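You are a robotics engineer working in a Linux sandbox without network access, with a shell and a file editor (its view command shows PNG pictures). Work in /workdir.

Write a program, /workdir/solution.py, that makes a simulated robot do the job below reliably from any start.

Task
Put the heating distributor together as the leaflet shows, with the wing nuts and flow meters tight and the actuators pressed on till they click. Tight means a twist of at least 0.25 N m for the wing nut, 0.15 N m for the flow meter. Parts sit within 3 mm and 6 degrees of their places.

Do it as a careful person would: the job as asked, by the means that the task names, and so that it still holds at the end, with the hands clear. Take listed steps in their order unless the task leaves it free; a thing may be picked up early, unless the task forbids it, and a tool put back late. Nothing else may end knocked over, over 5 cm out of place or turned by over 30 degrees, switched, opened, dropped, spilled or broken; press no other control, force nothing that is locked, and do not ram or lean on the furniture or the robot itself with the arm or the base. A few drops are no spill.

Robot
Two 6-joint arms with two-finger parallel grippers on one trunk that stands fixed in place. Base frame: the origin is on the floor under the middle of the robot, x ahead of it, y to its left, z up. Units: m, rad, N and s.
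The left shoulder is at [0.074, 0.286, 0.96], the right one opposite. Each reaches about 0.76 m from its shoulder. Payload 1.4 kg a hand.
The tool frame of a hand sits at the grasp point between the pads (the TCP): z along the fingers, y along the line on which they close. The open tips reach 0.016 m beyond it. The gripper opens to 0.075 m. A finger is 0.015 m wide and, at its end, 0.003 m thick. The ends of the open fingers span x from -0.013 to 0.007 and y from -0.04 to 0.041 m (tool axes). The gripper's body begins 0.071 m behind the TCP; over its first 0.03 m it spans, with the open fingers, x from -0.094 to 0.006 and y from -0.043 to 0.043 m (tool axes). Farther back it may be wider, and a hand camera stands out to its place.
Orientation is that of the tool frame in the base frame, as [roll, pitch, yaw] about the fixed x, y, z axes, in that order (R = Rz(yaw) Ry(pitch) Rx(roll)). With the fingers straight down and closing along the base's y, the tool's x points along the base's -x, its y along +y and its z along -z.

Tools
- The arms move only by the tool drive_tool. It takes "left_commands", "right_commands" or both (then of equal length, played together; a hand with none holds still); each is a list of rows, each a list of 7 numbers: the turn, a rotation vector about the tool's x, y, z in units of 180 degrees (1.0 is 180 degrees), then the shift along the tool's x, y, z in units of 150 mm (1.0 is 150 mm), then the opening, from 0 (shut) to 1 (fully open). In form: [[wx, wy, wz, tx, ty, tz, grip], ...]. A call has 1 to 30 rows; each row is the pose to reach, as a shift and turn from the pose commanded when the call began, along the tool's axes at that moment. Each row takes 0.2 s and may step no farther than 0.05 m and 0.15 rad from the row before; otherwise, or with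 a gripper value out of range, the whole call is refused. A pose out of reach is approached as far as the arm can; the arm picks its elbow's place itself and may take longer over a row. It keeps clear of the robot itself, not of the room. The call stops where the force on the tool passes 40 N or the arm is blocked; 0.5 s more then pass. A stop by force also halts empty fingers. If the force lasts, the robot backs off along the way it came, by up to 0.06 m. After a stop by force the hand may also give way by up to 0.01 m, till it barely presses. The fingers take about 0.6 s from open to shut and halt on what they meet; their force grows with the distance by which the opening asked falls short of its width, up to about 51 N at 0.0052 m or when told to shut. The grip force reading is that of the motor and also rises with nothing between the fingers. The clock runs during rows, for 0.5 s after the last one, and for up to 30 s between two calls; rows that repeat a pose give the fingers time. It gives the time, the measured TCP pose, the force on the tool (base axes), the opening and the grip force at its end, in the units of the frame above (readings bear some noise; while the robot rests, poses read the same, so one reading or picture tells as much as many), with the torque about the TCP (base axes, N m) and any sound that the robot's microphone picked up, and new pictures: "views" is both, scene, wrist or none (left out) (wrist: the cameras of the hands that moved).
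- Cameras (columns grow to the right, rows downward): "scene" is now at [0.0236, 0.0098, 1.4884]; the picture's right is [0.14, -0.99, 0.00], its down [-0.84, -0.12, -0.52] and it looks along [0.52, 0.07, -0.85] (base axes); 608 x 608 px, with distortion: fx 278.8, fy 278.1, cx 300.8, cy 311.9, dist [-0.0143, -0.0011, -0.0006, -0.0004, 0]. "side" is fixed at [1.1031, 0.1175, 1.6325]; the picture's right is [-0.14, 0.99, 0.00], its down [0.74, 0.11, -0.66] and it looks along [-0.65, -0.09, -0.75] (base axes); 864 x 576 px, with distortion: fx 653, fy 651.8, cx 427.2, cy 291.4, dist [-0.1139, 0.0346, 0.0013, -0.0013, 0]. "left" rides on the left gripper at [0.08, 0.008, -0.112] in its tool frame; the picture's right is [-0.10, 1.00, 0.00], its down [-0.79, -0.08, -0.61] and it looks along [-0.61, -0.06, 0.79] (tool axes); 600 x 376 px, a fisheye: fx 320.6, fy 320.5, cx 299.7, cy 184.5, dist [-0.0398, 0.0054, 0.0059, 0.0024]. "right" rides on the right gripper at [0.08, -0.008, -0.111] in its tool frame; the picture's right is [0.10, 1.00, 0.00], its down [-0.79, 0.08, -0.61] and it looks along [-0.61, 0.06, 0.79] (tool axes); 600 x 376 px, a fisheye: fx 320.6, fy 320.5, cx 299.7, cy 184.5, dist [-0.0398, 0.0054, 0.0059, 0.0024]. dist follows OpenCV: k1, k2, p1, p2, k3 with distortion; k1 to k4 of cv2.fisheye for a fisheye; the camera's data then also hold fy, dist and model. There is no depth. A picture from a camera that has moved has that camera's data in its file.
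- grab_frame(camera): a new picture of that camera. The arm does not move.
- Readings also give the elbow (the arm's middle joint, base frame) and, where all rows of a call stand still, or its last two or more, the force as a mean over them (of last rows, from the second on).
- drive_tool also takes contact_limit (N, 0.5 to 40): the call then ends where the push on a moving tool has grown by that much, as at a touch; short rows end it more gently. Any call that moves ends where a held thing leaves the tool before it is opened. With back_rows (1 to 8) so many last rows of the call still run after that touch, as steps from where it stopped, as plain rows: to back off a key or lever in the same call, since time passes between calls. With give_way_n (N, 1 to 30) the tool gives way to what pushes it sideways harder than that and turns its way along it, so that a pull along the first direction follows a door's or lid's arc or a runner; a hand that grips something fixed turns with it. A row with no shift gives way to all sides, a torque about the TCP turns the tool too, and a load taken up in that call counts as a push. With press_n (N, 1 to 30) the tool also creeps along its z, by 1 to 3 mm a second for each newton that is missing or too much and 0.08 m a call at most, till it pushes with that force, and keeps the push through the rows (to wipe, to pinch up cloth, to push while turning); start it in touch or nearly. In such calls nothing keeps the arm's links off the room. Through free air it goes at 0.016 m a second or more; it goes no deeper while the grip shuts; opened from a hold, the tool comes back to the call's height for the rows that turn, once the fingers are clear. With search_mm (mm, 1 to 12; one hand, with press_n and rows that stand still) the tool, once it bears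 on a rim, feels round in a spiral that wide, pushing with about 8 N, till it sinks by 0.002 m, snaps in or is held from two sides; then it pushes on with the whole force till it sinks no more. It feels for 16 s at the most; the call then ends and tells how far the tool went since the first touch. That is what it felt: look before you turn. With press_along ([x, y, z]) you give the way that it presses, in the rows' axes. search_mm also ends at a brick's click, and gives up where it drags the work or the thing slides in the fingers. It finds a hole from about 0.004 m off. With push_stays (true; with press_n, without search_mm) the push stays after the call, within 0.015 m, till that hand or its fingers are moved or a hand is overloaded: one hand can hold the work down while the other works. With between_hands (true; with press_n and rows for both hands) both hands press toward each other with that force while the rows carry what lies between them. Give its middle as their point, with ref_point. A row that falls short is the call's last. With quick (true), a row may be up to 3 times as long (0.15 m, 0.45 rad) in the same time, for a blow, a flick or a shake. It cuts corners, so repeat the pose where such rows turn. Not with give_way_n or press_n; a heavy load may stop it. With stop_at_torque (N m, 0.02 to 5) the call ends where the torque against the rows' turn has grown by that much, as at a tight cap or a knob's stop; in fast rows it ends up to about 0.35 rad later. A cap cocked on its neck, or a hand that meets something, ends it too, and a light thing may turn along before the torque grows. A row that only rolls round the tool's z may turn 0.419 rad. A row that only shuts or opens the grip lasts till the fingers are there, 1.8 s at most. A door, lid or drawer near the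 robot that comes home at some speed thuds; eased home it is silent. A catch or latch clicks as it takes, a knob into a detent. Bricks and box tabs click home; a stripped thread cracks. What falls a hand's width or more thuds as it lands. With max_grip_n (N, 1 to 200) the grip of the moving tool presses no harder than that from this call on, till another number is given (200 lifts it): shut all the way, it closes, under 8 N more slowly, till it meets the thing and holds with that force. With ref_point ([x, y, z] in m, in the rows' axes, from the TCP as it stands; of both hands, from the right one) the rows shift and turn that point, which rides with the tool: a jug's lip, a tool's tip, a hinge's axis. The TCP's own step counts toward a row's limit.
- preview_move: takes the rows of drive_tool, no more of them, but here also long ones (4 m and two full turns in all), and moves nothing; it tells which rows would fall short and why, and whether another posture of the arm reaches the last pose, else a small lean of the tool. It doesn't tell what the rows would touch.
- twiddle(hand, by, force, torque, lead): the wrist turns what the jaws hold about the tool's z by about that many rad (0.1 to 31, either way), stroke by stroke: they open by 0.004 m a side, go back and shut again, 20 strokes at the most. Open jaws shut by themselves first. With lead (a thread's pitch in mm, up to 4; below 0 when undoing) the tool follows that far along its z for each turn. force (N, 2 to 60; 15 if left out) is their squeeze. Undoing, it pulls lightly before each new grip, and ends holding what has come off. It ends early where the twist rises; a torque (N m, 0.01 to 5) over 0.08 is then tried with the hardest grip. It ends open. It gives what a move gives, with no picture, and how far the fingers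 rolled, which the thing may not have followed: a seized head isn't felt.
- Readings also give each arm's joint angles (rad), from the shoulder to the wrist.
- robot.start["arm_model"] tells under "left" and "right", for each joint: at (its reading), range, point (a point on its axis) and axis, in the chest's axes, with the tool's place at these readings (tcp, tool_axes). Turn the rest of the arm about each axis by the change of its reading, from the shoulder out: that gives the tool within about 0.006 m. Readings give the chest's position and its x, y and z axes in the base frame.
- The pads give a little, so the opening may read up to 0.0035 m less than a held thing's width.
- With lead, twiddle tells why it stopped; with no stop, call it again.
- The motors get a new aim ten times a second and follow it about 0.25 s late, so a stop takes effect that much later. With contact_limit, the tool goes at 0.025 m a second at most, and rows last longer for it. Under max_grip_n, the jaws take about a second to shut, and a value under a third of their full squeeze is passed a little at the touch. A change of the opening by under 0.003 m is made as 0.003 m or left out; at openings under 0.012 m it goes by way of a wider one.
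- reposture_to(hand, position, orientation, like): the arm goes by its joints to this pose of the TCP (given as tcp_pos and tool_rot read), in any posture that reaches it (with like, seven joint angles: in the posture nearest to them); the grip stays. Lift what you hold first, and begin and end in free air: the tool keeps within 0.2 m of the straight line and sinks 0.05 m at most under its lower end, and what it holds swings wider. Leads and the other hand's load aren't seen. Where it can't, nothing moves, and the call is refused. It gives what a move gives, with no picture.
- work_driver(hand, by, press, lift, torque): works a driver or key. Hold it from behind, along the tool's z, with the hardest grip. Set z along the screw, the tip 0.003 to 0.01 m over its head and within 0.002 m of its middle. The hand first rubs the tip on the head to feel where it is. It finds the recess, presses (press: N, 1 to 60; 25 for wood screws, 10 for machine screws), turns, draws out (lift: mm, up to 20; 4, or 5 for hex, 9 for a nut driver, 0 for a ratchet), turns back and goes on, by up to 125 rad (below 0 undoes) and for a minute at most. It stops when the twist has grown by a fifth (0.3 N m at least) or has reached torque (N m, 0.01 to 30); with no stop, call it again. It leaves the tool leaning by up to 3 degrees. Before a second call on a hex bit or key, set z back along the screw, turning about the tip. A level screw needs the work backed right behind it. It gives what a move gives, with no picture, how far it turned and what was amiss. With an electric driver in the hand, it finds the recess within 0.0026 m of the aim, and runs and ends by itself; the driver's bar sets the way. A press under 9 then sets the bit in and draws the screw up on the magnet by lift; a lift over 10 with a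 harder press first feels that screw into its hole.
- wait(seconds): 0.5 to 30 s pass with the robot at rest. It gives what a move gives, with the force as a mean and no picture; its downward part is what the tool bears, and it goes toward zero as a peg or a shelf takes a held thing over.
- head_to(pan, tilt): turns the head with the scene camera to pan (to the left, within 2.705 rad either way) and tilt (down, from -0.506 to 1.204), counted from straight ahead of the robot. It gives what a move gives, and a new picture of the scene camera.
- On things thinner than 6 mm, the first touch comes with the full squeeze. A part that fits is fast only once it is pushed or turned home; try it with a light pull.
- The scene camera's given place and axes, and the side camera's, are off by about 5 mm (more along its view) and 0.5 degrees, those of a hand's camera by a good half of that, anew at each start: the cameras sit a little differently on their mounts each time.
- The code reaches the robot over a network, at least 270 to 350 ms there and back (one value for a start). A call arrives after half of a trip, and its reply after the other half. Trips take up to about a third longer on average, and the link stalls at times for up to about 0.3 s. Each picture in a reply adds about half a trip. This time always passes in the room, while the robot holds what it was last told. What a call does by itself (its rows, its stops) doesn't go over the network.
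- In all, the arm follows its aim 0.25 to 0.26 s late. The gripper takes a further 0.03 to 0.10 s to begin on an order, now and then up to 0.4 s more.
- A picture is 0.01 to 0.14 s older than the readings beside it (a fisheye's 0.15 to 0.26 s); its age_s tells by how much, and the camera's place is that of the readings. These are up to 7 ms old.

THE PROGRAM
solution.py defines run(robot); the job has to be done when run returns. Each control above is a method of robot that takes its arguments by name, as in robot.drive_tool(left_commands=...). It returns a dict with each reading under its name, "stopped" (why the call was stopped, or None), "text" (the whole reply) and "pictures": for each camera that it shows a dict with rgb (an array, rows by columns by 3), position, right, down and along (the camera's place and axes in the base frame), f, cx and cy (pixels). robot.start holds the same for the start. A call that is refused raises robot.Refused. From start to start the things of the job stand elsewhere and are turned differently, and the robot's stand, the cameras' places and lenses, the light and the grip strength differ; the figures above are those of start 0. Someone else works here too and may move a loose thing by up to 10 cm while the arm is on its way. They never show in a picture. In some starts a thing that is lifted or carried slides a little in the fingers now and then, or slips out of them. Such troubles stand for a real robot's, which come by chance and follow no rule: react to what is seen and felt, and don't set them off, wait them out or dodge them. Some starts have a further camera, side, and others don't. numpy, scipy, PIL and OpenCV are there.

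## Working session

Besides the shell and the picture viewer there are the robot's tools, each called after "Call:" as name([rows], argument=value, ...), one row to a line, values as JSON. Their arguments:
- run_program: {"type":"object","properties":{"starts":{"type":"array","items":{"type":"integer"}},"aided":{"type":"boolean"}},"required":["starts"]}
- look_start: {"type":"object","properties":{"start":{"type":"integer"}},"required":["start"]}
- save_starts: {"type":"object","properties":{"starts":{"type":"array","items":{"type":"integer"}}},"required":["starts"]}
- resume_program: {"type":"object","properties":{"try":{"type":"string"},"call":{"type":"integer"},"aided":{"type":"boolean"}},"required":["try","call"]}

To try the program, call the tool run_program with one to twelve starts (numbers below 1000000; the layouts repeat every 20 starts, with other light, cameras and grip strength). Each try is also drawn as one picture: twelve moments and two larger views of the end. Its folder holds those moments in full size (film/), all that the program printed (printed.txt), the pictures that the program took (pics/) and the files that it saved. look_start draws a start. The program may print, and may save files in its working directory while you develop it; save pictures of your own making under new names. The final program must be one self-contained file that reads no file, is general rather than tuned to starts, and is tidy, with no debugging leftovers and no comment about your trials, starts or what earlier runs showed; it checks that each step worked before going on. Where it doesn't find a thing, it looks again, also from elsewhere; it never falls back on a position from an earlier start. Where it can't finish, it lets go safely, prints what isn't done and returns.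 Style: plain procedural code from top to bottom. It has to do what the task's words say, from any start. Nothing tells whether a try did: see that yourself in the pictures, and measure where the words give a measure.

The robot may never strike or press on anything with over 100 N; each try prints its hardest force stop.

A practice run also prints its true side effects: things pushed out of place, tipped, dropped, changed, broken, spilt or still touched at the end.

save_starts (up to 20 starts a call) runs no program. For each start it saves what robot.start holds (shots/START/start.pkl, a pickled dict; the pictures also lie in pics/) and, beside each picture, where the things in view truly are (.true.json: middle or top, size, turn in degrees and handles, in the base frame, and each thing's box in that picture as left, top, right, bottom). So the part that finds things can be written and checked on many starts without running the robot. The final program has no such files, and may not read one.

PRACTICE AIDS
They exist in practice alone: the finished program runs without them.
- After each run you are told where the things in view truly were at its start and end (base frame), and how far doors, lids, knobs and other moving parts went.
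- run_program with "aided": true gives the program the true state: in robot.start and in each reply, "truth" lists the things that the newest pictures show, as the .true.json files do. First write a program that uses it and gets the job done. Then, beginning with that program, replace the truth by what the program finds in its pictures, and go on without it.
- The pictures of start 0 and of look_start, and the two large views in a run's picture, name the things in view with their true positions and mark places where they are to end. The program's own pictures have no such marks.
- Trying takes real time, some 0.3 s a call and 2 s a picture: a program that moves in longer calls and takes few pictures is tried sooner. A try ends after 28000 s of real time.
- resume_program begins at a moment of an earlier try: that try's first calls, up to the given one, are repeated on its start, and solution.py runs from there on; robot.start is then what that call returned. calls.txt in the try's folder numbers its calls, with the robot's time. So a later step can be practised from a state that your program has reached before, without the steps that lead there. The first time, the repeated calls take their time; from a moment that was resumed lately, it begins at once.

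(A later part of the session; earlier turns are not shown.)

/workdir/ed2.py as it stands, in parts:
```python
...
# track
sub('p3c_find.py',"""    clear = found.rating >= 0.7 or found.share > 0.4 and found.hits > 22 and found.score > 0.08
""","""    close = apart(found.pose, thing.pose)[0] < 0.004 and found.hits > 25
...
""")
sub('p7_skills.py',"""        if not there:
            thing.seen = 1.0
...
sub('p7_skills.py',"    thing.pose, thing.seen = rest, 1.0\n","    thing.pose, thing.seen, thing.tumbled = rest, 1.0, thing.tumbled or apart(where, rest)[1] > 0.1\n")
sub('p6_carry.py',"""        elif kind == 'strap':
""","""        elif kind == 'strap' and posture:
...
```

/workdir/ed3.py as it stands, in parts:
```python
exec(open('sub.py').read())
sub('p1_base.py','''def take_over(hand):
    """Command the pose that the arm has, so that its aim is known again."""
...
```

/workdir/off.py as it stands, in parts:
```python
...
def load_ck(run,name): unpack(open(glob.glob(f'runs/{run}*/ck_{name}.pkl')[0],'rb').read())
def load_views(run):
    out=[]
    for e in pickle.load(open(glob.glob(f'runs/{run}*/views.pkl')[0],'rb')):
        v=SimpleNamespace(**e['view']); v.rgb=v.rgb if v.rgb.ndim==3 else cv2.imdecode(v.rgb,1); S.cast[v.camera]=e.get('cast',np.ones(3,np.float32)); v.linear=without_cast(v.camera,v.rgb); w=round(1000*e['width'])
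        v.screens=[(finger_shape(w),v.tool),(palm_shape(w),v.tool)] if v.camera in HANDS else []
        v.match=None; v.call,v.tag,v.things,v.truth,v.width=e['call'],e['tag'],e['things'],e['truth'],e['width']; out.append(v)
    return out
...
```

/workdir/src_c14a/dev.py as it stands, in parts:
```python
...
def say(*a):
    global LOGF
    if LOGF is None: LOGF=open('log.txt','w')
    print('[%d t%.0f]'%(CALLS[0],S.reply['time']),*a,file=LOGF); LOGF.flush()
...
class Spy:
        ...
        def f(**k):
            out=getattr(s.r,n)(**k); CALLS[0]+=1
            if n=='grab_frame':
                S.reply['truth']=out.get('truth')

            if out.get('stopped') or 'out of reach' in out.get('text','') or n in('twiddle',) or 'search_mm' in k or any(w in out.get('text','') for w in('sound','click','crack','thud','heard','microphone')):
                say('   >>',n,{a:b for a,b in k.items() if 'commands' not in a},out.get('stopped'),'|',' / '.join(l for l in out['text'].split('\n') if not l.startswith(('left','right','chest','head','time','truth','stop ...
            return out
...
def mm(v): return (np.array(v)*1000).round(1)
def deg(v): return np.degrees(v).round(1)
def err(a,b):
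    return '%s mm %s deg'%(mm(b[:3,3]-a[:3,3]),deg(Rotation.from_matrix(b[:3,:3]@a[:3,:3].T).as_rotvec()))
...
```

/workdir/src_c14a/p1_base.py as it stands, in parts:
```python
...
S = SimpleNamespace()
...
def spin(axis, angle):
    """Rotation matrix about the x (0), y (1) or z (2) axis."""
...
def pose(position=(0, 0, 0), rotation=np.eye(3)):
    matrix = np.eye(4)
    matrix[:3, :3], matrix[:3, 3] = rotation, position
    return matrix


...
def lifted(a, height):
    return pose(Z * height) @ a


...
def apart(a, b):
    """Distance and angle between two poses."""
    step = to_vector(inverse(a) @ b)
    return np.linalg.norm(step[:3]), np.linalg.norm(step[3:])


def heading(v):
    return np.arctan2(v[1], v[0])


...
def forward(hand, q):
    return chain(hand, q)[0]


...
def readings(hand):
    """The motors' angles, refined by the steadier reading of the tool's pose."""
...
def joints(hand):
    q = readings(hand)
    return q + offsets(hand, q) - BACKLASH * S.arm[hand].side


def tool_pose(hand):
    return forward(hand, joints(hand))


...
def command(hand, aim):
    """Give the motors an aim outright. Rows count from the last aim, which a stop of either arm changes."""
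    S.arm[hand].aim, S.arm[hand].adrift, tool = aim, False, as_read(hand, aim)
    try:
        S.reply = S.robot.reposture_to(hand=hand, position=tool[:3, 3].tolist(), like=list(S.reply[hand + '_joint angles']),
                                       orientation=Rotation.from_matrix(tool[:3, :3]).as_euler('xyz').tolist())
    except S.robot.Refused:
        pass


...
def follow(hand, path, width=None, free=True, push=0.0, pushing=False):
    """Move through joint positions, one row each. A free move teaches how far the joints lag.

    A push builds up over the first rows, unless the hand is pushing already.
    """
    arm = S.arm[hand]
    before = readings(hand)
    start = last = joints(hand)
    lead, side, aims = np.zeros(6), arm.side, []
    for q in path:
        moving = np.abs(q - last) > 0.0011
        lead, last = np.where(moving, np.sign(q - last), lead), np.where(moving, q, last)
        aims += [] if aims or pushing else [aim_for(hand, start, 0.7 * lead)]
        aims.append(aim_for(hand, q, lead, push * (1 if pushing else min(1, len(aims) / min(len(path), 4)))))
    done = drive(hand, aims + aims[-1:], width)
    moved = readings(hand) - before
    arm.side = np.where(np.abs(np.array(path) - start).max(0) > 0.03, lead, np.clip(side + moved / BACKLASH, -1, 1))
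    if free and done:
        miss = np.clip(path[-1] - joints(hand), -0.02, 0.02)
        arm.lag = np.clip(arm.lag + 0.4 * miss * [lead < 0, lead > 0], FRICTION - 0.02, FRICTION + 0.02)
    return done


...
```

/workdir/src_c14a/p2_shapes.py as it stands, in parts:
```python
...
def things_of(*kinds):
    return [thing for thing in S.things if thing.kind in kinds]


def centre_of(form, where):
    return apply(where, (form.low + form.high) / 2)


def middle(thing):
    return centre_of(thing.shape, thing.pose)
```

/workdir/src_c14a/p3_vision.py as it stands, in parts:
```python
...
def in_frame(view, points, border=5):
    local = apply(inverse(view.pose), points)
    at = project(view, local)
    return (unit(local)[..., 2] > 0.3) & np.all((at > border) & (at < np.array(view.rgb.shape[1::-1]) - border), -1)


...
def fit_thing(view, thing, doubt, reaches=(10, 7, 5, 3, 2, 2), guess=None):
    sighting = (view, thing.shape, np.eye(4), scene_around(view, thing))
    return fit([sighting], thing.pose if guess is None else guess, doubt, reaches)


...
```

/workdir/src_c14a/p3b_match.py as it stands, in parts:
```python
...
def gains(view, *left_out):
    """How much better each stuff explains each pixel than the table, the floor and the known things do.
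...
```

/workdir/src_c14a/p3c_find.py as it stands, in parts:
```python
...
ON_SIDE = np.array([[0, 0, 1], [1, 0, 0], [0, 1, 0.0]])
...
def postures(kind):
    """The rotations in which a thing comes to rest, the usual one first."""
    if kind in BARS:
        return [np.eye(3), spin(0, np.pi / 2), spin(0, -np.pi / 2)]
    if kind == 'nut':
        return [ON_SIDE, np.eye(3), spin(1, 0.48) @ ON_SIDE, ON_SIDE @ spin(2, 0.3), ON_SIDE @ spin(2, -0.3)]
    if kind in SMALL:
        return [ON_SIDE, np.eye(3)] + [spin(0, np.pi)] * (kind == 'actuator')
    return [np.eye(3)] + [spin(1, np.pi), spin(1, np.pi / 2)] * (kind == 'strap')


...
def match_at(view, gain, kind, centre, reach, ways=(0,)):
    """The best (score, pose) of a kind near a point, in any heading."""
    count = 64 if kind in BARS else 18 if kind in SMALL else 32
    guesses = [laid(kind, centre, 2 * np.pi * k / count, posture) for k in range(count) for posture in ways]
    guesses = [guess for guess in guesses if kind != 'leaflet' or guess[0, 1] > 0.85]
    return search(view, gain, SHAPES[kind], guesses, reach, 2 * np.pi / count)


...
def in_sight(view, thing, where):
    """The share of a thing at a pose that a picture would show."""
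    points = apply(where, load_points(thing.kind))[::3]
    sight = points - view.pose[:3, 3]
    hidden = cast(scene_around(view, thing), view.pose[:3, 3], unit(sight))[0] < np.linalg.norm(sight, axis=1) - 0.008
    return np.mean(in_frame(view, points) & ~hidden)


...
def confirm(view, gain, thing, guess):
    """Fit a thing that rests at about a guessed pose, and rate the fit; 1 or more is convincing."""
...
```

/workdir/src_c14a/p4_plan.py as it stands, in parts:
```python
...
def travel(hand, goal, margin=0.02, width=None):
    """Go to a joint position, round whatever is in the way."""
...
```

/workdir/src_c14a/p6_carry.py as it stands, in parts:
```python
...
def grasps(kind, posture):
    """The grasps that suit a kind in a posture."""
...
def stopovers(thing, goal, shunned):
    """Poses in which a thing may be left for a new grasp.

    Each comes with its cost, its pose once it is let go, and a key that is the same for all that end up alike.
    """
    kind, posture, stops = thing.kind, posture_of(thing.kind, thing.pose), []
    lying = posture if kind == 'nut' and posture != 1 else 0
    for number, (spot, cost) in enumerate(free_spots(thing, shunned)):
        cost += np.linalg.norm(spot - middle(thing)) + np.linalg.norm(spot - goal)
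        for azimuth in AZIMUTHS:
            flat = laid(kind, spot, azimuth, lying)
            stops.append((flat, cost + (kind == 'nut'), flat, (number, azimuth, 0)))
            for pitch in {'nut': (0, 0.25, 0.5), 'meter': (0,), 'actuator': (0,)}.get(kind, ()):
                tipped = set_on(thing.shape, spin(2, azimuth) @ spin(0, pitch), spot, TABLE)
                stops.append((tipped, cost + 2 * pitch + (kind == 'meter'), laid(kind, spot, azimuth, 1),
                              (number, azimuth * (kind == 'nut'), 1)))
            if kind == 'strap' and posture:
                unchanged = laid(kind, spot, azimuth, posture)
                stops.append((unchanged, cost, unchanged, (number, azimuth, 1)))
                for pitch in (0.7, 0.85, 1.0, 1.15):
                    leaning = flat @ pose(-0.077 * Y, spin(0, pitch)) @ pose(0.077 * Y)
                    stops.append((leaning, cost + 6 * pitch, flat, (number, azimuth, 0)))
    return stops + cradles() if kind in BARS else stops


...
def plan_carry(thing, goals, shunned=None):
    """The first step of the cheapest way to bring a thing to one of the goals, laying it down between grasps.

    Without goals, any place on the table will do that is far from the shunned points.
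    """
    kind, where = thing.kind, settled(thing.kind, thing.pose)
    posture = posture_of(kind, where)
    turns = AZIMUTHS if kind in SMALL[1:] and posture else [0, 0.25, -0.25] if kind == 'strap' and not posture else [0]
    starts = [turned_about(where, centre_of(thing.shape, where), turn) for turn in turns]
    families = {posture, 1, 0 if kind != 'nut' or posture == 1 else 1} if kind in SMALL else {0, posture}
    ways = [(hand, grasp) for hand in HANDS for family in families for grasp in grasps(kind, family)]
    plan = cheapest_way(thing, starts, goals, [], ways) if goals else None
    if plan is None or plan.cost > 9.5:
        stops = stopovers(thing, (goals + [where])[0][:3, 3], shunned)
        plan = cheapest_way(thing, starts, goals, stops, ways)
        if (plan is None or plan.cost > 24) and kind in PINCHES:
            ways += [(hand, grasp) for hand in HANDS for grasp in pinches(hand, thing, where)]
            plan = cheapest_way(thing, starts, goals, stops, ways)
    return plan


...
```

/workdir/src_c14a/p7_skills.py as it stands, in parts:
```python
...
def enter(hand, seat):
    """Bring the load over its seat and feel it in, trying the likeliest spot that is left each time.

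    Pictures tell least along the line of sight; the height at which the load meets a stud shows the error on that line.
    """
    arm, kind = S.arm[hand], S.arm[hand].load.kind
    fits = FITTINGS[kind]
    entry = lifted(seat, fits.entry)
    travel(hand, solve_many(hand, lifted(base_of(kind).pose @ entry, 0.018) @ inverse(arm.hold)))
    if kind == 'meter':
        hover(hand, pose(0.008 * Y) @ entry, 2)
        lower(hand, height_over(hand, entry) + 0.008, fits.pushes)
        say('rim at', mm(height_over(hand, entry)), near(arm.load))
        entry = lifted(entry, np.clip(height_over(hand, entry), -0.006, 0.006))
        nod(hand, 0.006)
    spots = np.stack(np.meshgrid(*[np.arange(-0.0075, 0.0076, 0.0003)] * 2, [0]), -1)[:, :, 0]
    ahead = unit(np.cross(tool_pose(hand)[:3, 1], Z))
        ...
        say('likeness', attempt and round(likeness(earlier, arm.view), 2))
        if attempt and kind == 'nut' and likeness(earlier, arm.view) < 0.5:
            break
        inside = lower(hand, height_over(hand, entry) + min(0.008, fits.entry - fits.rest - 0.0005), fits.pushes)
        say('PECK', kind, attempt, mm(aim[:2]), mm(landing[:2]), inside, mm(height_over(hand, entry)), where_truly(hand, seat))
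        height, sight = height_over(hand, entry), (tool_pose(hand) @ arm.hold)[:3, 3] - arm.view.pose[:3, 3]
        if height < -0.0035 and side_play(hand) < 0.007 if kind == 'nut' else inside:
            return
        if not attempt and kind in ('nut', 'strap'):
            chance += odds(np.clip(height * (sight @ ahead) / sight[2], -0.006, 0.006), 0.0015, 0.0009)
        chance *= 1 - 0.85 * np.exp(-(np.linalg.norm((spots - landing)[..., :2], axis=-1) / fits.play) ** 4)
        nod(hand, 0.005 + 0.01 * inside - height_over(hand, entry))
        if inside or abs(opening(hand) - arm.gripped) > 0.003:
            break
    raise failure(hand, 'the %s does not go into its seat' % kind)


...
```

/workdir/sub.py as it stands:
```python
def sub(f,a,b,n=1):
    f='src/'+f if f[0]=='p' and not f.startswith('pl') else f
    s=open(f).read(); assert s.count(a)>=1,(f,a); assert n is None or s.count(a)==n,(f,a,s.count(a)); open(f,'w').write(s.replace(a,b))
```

View /workdir/v/a.png

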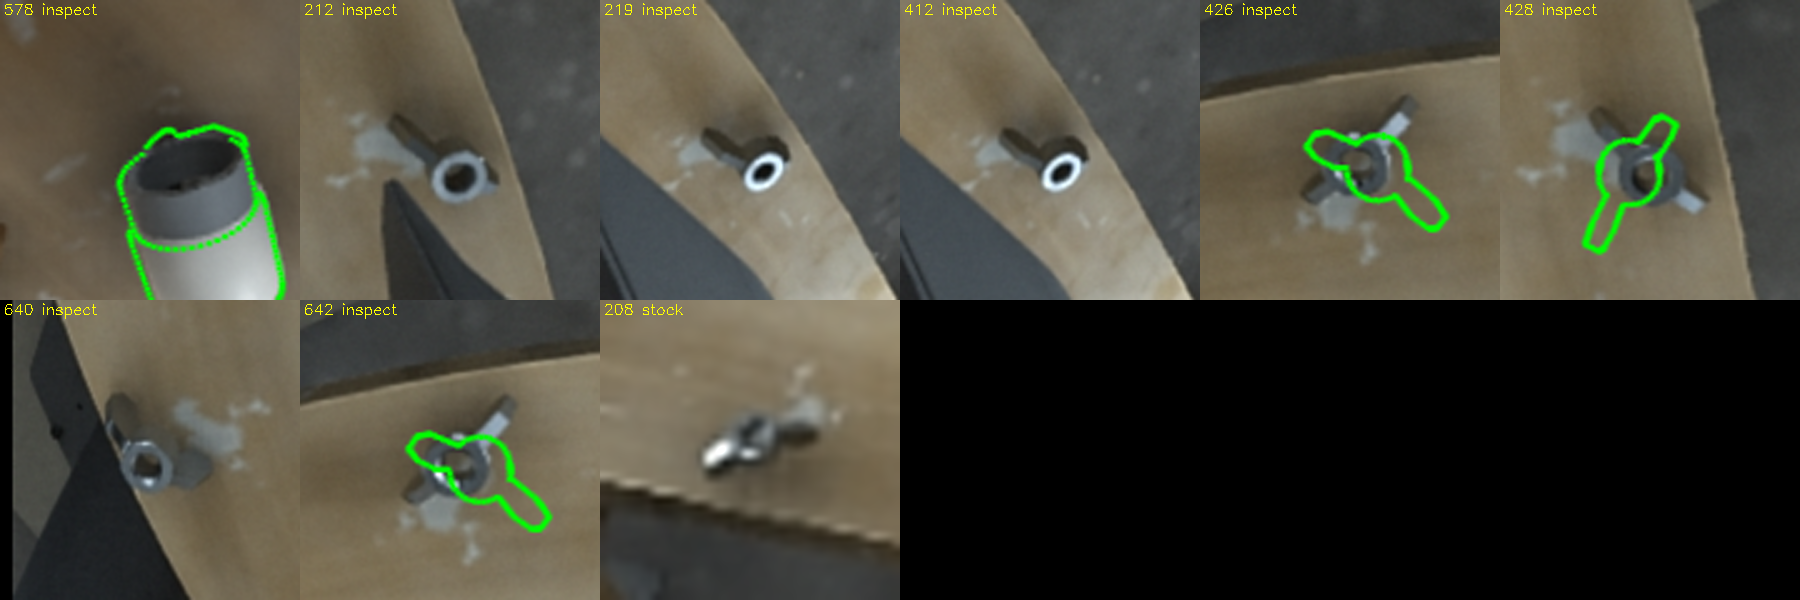

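```bash
cd /workdir && cat > ed4.py <<'E'
exec(open('sub.py').read())
# drift
sub('p1_base.py','''    """Move through joint positions, one row each. A free move teaches how far the joints lag.

    A push builds up''','''    """Move through joint positions, one row each. A free move teaches how far the joints lag; one that ends far off
    has its aim given again.

    A push builds up''')
sub('p1_base.py','''    if free and done:
        miss = np.clip(path[-1] - joints(hand), -0.02, 0.02)
''','''    if free and done and apart(forward(hand, path[-1]), tool_pose(hand))[0] > 0.006:
        off = err(forward(hand, path[-1]), tool_pose(hand))
        command(hand, arm.aim)
        say('RESYNC', hand, off, '->', err(forward(hand, path[-1]), tool_pose(hand)), arm.adrift, [f.name for f in traceback.extract_stack()[-4:-1]])
    if free and done and np.abs(readings(hand) - before - moved).max() < 0.004:
        miss = np.clip(path[-1] - joints(hand), -0.02, 0.02)
''')
sub('p1_base.py','''    except S.robot.Refused:
        pass
''','''    except S.robot.Refused:
        S.arm[hand].adrift = True
''')
# upside-down nut
sub('p3c_find.py','''ON_SIDE @ spin(2, 0.3), ON_SIDE @ spin(2, -0.3)]''','''ON_SIDE @ spin(2, 0.3), ON_SIDE @ spin(2, -0.3),
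                spin(1, np.pi / 2) @ ON_SIDE]''')
sub('p6_carry.py','''    lying = posture if kind == 'nut' and posture != 1 else 0
''','''    lying = posture if kind == 'nut' and abs(thing.pose[2, 2]) < 0.7 else 0
''')
sub('p6_carry.py',"""0 if kind != 'nut' or posture == 1 else 1}""","""int(kind == 'nut' and abs(where[2, 2]) < 0.7)}""")
# meter rim
sub('p7_skills.py','''    entry = lifted(seat, fits.entry)
    travel(''','''    entry = expected = lifted(seat, fits.entry)
    travel(''')
sub('p7_skills.py','''        if not attempt and kind in ('nut', 'strap'):''','''        if height > 0.003 and entry[2, 3] < expected[2, 3]:
            entry = lifted(entry, min(height, expected[2, 3] - entry[2, 3]))
        if not attempt and kind in ('nut', 'strap'):''')
E
python3 ed4.py; cat > t.py <<'E'
exec(open("off.py").read())
print(postures('nut')[5].round(2), len(grasps('nut',5)))
import sys
# upside-down nut: true case
load_ck('055_start606','nut1'); vs=load_views('055_start606'); P=np.array([.276,.276,.751])
nut=[t for t in things_of('nut') if t.place is None][0]
def table(v,nut,P):
    g=gains(v,nut); r=[confirm(v,g,nut,match_at(v,g,'nut',P,.025,[w])[1]) for w in range(6)]
    return r
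for v in [v for v in vs if v.call>204 and v.camera!='scene' and in_frame(v,P[None])[0] and np.linalg.norm(v.pose[:3,3]-P)<.33][:9]:
    r=table(v,nut,P); print('down',v.call,' '.join('%.2f/%.1f'%(f.share+f.score,f.rating) for f in r),mm(centre_of(nut.shape,r[5].pose)-P))
for run in ['055_start%d'%k for k in (600,602,603,605,609,616,617,618)]:
    load_ck(run,'cal'); n=0
    for v in load_views(run):
        if v.tag in('inspect','locate') and v.truth and v.camera!='scene':
            for t,(k,T) in zip(S.things,v.things): t.pose=T
            for t in things_of('nut'):
                tr=[x for x in v.truth if x['name']=='wing nut' and np.linalg.norm(x['centre']-middle(t))<.01]
                if tr and tr[0]['tilt']<5 and middle(t)[2]<.77 and in_sight(v,t,t.pose)>.7 and np.linalg.norm(v.pose[:3,3]-middle(t))<.3 and n<3:
                    n+=1; r=table(v,t,middle(t)); print('up',run[-3:],v.call,v.tag,' '.join('%.2f'%(f.share+f.score) for f in r),flush=True)
E
OMP_NUM_THREADS=1 timeout 500 python3 t.py 2>&1 | cut -c1-200 | head -50
```

```text
[[ 0.  1.  0.]
 [ 1.  0.  0.]
 [ 0.  0. -1.]] 48
down 212 0.74/0.7 0.62/0.6 0.67/0.6 0.79/0.8 0.67/0.7 0.87/0.9 [ 1.6  3.5 -0.5]
down 219 0.49/0.5 0.59/0.6 0.60/0.6 0.57/0.6 0.53/0.5 0.71/0.7 [ 1.   2.5 -0.4]
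down 412 0.45/0.4 0.61/0.6 0.61/0.6 0.57/0.6 0.56/0.6 0.70/0.7 [ 1.2  2.2 -0.5]
down 426 0.54/0.5 0.96/1.0 0.75/0.8 0.46/0.5 0.70/0.7 1.16/1.2 [ 1.2  1.7 -0.2]
down 428 0.47/0.5 0.84/0.8 0.72/0.7 0.55/0.6 0.62/0.6 1.03/1.0 [ 2.1  4.2 -0.7]
down 640 0.56/0.5 0.79/0.8 0.66/0.7 0.65/0.7 0.67/0.7 0.73/0.7 [-3.4 -2.5  0.1]
down 642 0.49/0.4 0.91/0.9 0.77/0.8 0.63/0.6 0.52/0.5 1.11/1.1 [ 1.7  0.9 -0.5]
down 644 0.48/0.5 0.87/0.9 0.75/0.8 0.54/0.5 0.65/0.7 1.08/1.1 [ 2.   4.2 -0.9]
down 684 0.64/0.6 0.74/0.7 0.78/0.8 0.60/0.6 0.65/0.7 1.06/1.1 [ 2.   3.  -0.2]
up 600 325 inspect 0.44 1.08 0.62 0.45 0.50 0.78
up 600 330 locate 0.54 1.30 0.60 0.57 0.59 0.89
up 600 332 locate 0.42 1.24 0.53 0.44 0.57 0.73
up 602 298 inspect 0.40 1.61 0.52 0.49 0.52 1.25
up 602 300 locate 0.48 1.30 0.57 0.50 0.55 0.94
up 602 302 locate 0.54 1.20 0.43 0.57 0.56 0.71
up 603 270 inspect 0.35 1.37 0.64 0.38 0.37 0.98
up 603 272 locate 0.54 1.31 0.49 0.37 0.51 0.83
up 603 275 locate 0.67 1.26 0.49 0.46 0.69 0.49
up 605 355 inspect 0.40 1.53 0.60 0.44 0.38 0.97
up 605 357 locate 0.50 1.36 0.49 0.45 0.49 0.93
up 605 359 locate 0.44 1.33 0.50 0.48 0.49 0.78
up 609 343 inspect 0.30 1.56 0.59 0.34 0.26 1.16
up 609 348 locate 0.48 1.36 0.53 0.59 0.59 0.71
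up 609 350 locate 0.37 1.25 0.53 0.53 0.45 0.50
up 616 318 inspect 0.55 1.38 0.53 0.57 0.36 0.91
up 616 323 locate 0.46 1.11 0.52 0.44 0.45 0.48
up 616 326 locate 0.43 1.12 0.33 0.52 0.45 0.61
up 617 248 inspect 0.47 1.34 0.69 0.44 0.47 0.79
up 617 258 inspect 0.45 1.44 0.70 0.51 0.42 0.75
up 617 261 locate 0.46 1.47 0.53 0.52 0.47 0.87
up 618 263 inspect 0.21 1.44 0.68 0.24 0.40 1.02
up 618 268 locate 0.45 1.25 0.60 0.69 0.51 0.81
up 618 273 locate 0.40 1.30 0.54 0.55 0.43 0.71
```

```bash
cd /workdir && cat > t2.py <<'E'
exec(open("off.py").read())
import time
for run,calls,P,yaw,tl in (('055_start613',(104,106,109,111,113,116),[.563,.399,.782],-34,106),('055_start639',(178,180,182,188,190,193,195,197),[.454,.235,.766],44,118)):
    load_ck(run,'cal')
    for v in load_views(run):
        if v.call in calls:
            for t,(k,T) in zip(S.things,v.things): t.pose=T
            bar=things_of('red bar')[0]; g=gains(v,bar); t0=time.time(); out=[]
            for way in (1,2):
                m=match_at(v,g,bar.kind,np.array(P)+[.02,-.02,0],.12,[way])[1]
                for roll in (0,.4,-.4):
                    w=fit_thing(v,bar,(.015,.015,.015,.3,.12,.12),(24,20,16,12,8,5),m@pose(rotation=spin(0,roll))).pose
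                    f=confirm(v,g,bar,w); out.append((f.share+f.score,way,roll,f))
            out.sort(key=lambda o:-o[0])
            print(run[-3:],v.call,'%.0fs'%(time.time()-t0),' | '.join('w%d r%+.1f %.2f %.2f %s %.0f %.0f'%(way,roll,f.share,f.score,mm(centre_of(bar.shape,f.pose)-P).round(),deg(heading(f.pose[:3,0]))-yaw,deg(np.arccos(f.pose[2,2]))-tl) for _,way,roll,f in out[:3]),flush=True)
E
OMP_NUM_THREADS=1 timeout 500 python3 t2.py 2>&1 | cut -c1-220 | head -50
```

```text
613 104 2s w2 r+0.4 0.50 0.46 [2. 5. 1.] -0 -34 | w2 r-0.4 0.37 0.39 [ 29.  22. -37.] -8 -24 | w2 r+0.0 0.38 0.39 [ 29.  22. -37.] -8 -25
613 106 2s w1 r+0.4 0.59 0.50 [ 3. -2. -5.] -3 4 | w1 r-0.4 0.59 0.50 [ 3. -2. -5.] -3 4 | w1 r+0.0 0.60 0.49 [ 3. -1. -5.] -3 4
613 109 2s w2 r+0.4 0.78 0.64 [ 2.  0. -0.] 0 -1 | w2 r-0.4 0.77 0.64 [ 2.  0. -0.] 0 -1 | w2 r+0.0 0.77 0.64 [ 2.  0. -0.] 0 -1
613 111 2s w2 r+0.0 0.71 0.61 [ 0.  1. -1.] 0 -0 | w2 r-0.4 0.70 0.61 [ 0.  1. -1.] 0 -0 | w2 r+0.4 0.70 0.60 [ 0.  1. -1.] 0 -0
613 113 2s w2 r+0.0 0.68 0.54 [ 1. -1.  0.] 0 0 | w2 r+0.4 0.68 0.54 [ 1. -1.  0.] 0 0 | w2 r-0.4 0.67 0.54 [ 1. -1.  0.] 0 0
613 116 2s w2 r+0.4 0.75 0.66 [ 2.  1. -1.] 0 -0 | w2 r-0.4 0.74 0.66 [ 2.  1. -1.] 0 -0 | w2 r+0.0 0.74 0.66 [ 2.  1. -1.] 0 -0
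639 178 2s w1 r-0.4 0.52 0.62 [0. 2. 0.] 1 -0 | w1 r+0.0 0.51 0.63 [1. 2. 0.] 1 -0 | w1 r+0.4 0.51 0.63 [1. 2. 0.] 1 -0
639 180 2s w1 r+0.0 0.66 0.46 [0. 2. 0.] 1 0 | w1 r+0.4 0.65 0.46 [0. 2. 0.] 1 0 | w1 r-0.4 0.64 0.46 [0. 2. 0.] 1 0
639 182 2s w2 r+0.4 0.60 0.73 [-0.  3.  1.] 1 -0 | w2 r+0.0 0.60 0.73 [-0.  3.  1.] 1 -0 | w2 r-0.4 0.59 0.72 [-0.  3.  1.] 1 -0
639 188 2s w2 r-0.4 0.59 0.69 [-1.  3.  1.] 1 -2 | w2 r+0.0 0.59 0.68 [-1.  3.  1.] 1 -2 | w2 r+0.4 0.57 0.68 [-1.  3.  1.] 1 -2
639 190 1s w2 r-0.4 0.44 0.47 [-35. -35.   2.] 1 1 | w2 r+0.0 0.44 0.43 [-35. -34.   2.] 1 1 | w1 r-0.4 0.43 0.43 [-2.  8. -8.] 1 -59
639 193 2s w2 r-0.4 0.50 0.58 [2. 3. 2.] 1 0 | w2 r+0.0 0.49 0.58 [2. 3. 2.] 1 0 | w2 r+0.4 0.49 0.58 [2. 3. 1.] 1 0
639 195 2s w2 r+0.0 0.51 0.64 [-0.  3.  1.] 1 -1 | w2 r-0.4 0.43 0.62 [-0. -1. -8.] 0 -0 | w2 r+0.4 0.39 0.57 [ -2.  -3. -10.] 1 0
639 197 1s w2 r+0.0 0.62 0.55 [1. 1. 2.] 1 -0 | w2 r+0.4 0.61 0.55 [1. 1. 2.] 1 -0 | w2 r-0.4 0.61 0.54 [1. 1. 2.] 1 0
```

```bash
cd /workdir && ls && wc -l src/*.py
```

```text
b1.pkl
b1.py
b2.py
b3.py
build.py
bundle.py
c1.py
c2.py
c3.py
c4.py
c5.pkl
c5.py
c6.py
c7.pkl
c7.py
c8.pkl
c8.py
cal.pkl
cam0.py
d1.py
d2.pkl
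d2.py
d3.py
d3_0.pkl
d3_1.pkl
ds.pkl
ds.py
dump.py
e1.py
e2.py
e3.py
ed1.py
ed2.py
ed3.py
ed4.py
exp.py
exp_316.py
exp_abc.py
exp_drift.py
exp_flip.py
exp_full.py
exp_u.py
final.py
final_c11b.py
final_c14a.py
g1.py
g2.py
g3.py
g4.py
g5.py
g6.py
g7.py
g8.py
g9.py
h1.py
h1_0.pkl
h1_1.pkl
h2.py
h3.py
h4.py
h5.py
h6.py
id1.py
id2.py
id3.py
k.py
k1.py
kd.py
kin.py
kin.sh
lg.sh
lib0.py
log.txt
n1.py
n2.py
nutv.py
off.py
pan.py
pecks.pkl
picks.py
pics
pl.py
q1.py
r1.py
r2.py
r3.py
rl.sh
runs
s1.py
s2.py
s3.py
s4.py
s5.py
s6.py
s7.py
sheet.py
shots
solution.py
src
src_c10a
src_c11a
src_c11b
src_c12_pre
src_c12a
src_c13a
src_c14a
src_c7
src_c9a
start0
sub.py
sv.py
t.py
t1.py
t1.txt
t2.py
t2.txt
t_210.py
t_308.py
t_blk.py
t_dark.py
t_flip.py
t_head.py
t_lay.py
t_lean.py
t_lean2.py
t_lev.py
t_loc.py
t_mv.py
t_peck.py
t_post.py
t_press.py
t_stale.py
t_stock.py
t_surv.py
t_surv2.py
t_tab.py
t_tab2.py
t_wb.py
t_wb2.py
v
vis0.py
woods.pkl
z1.py
z2.py
    83 src/dev.py
   353 src/p1_base.py
   170 src/p2_shapes.py
   204 src/p3_vision.py
    81 src/p3b_match.py
   274 src/p3c_find.py
   160 src/p4_plan.py
   177 src/p5_calib.py
   272 src/p6_carry.py
   358 src/p7_skills.py
   174 src/p8_screw.py
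   279 src/p9_job.py
  2585 total
```

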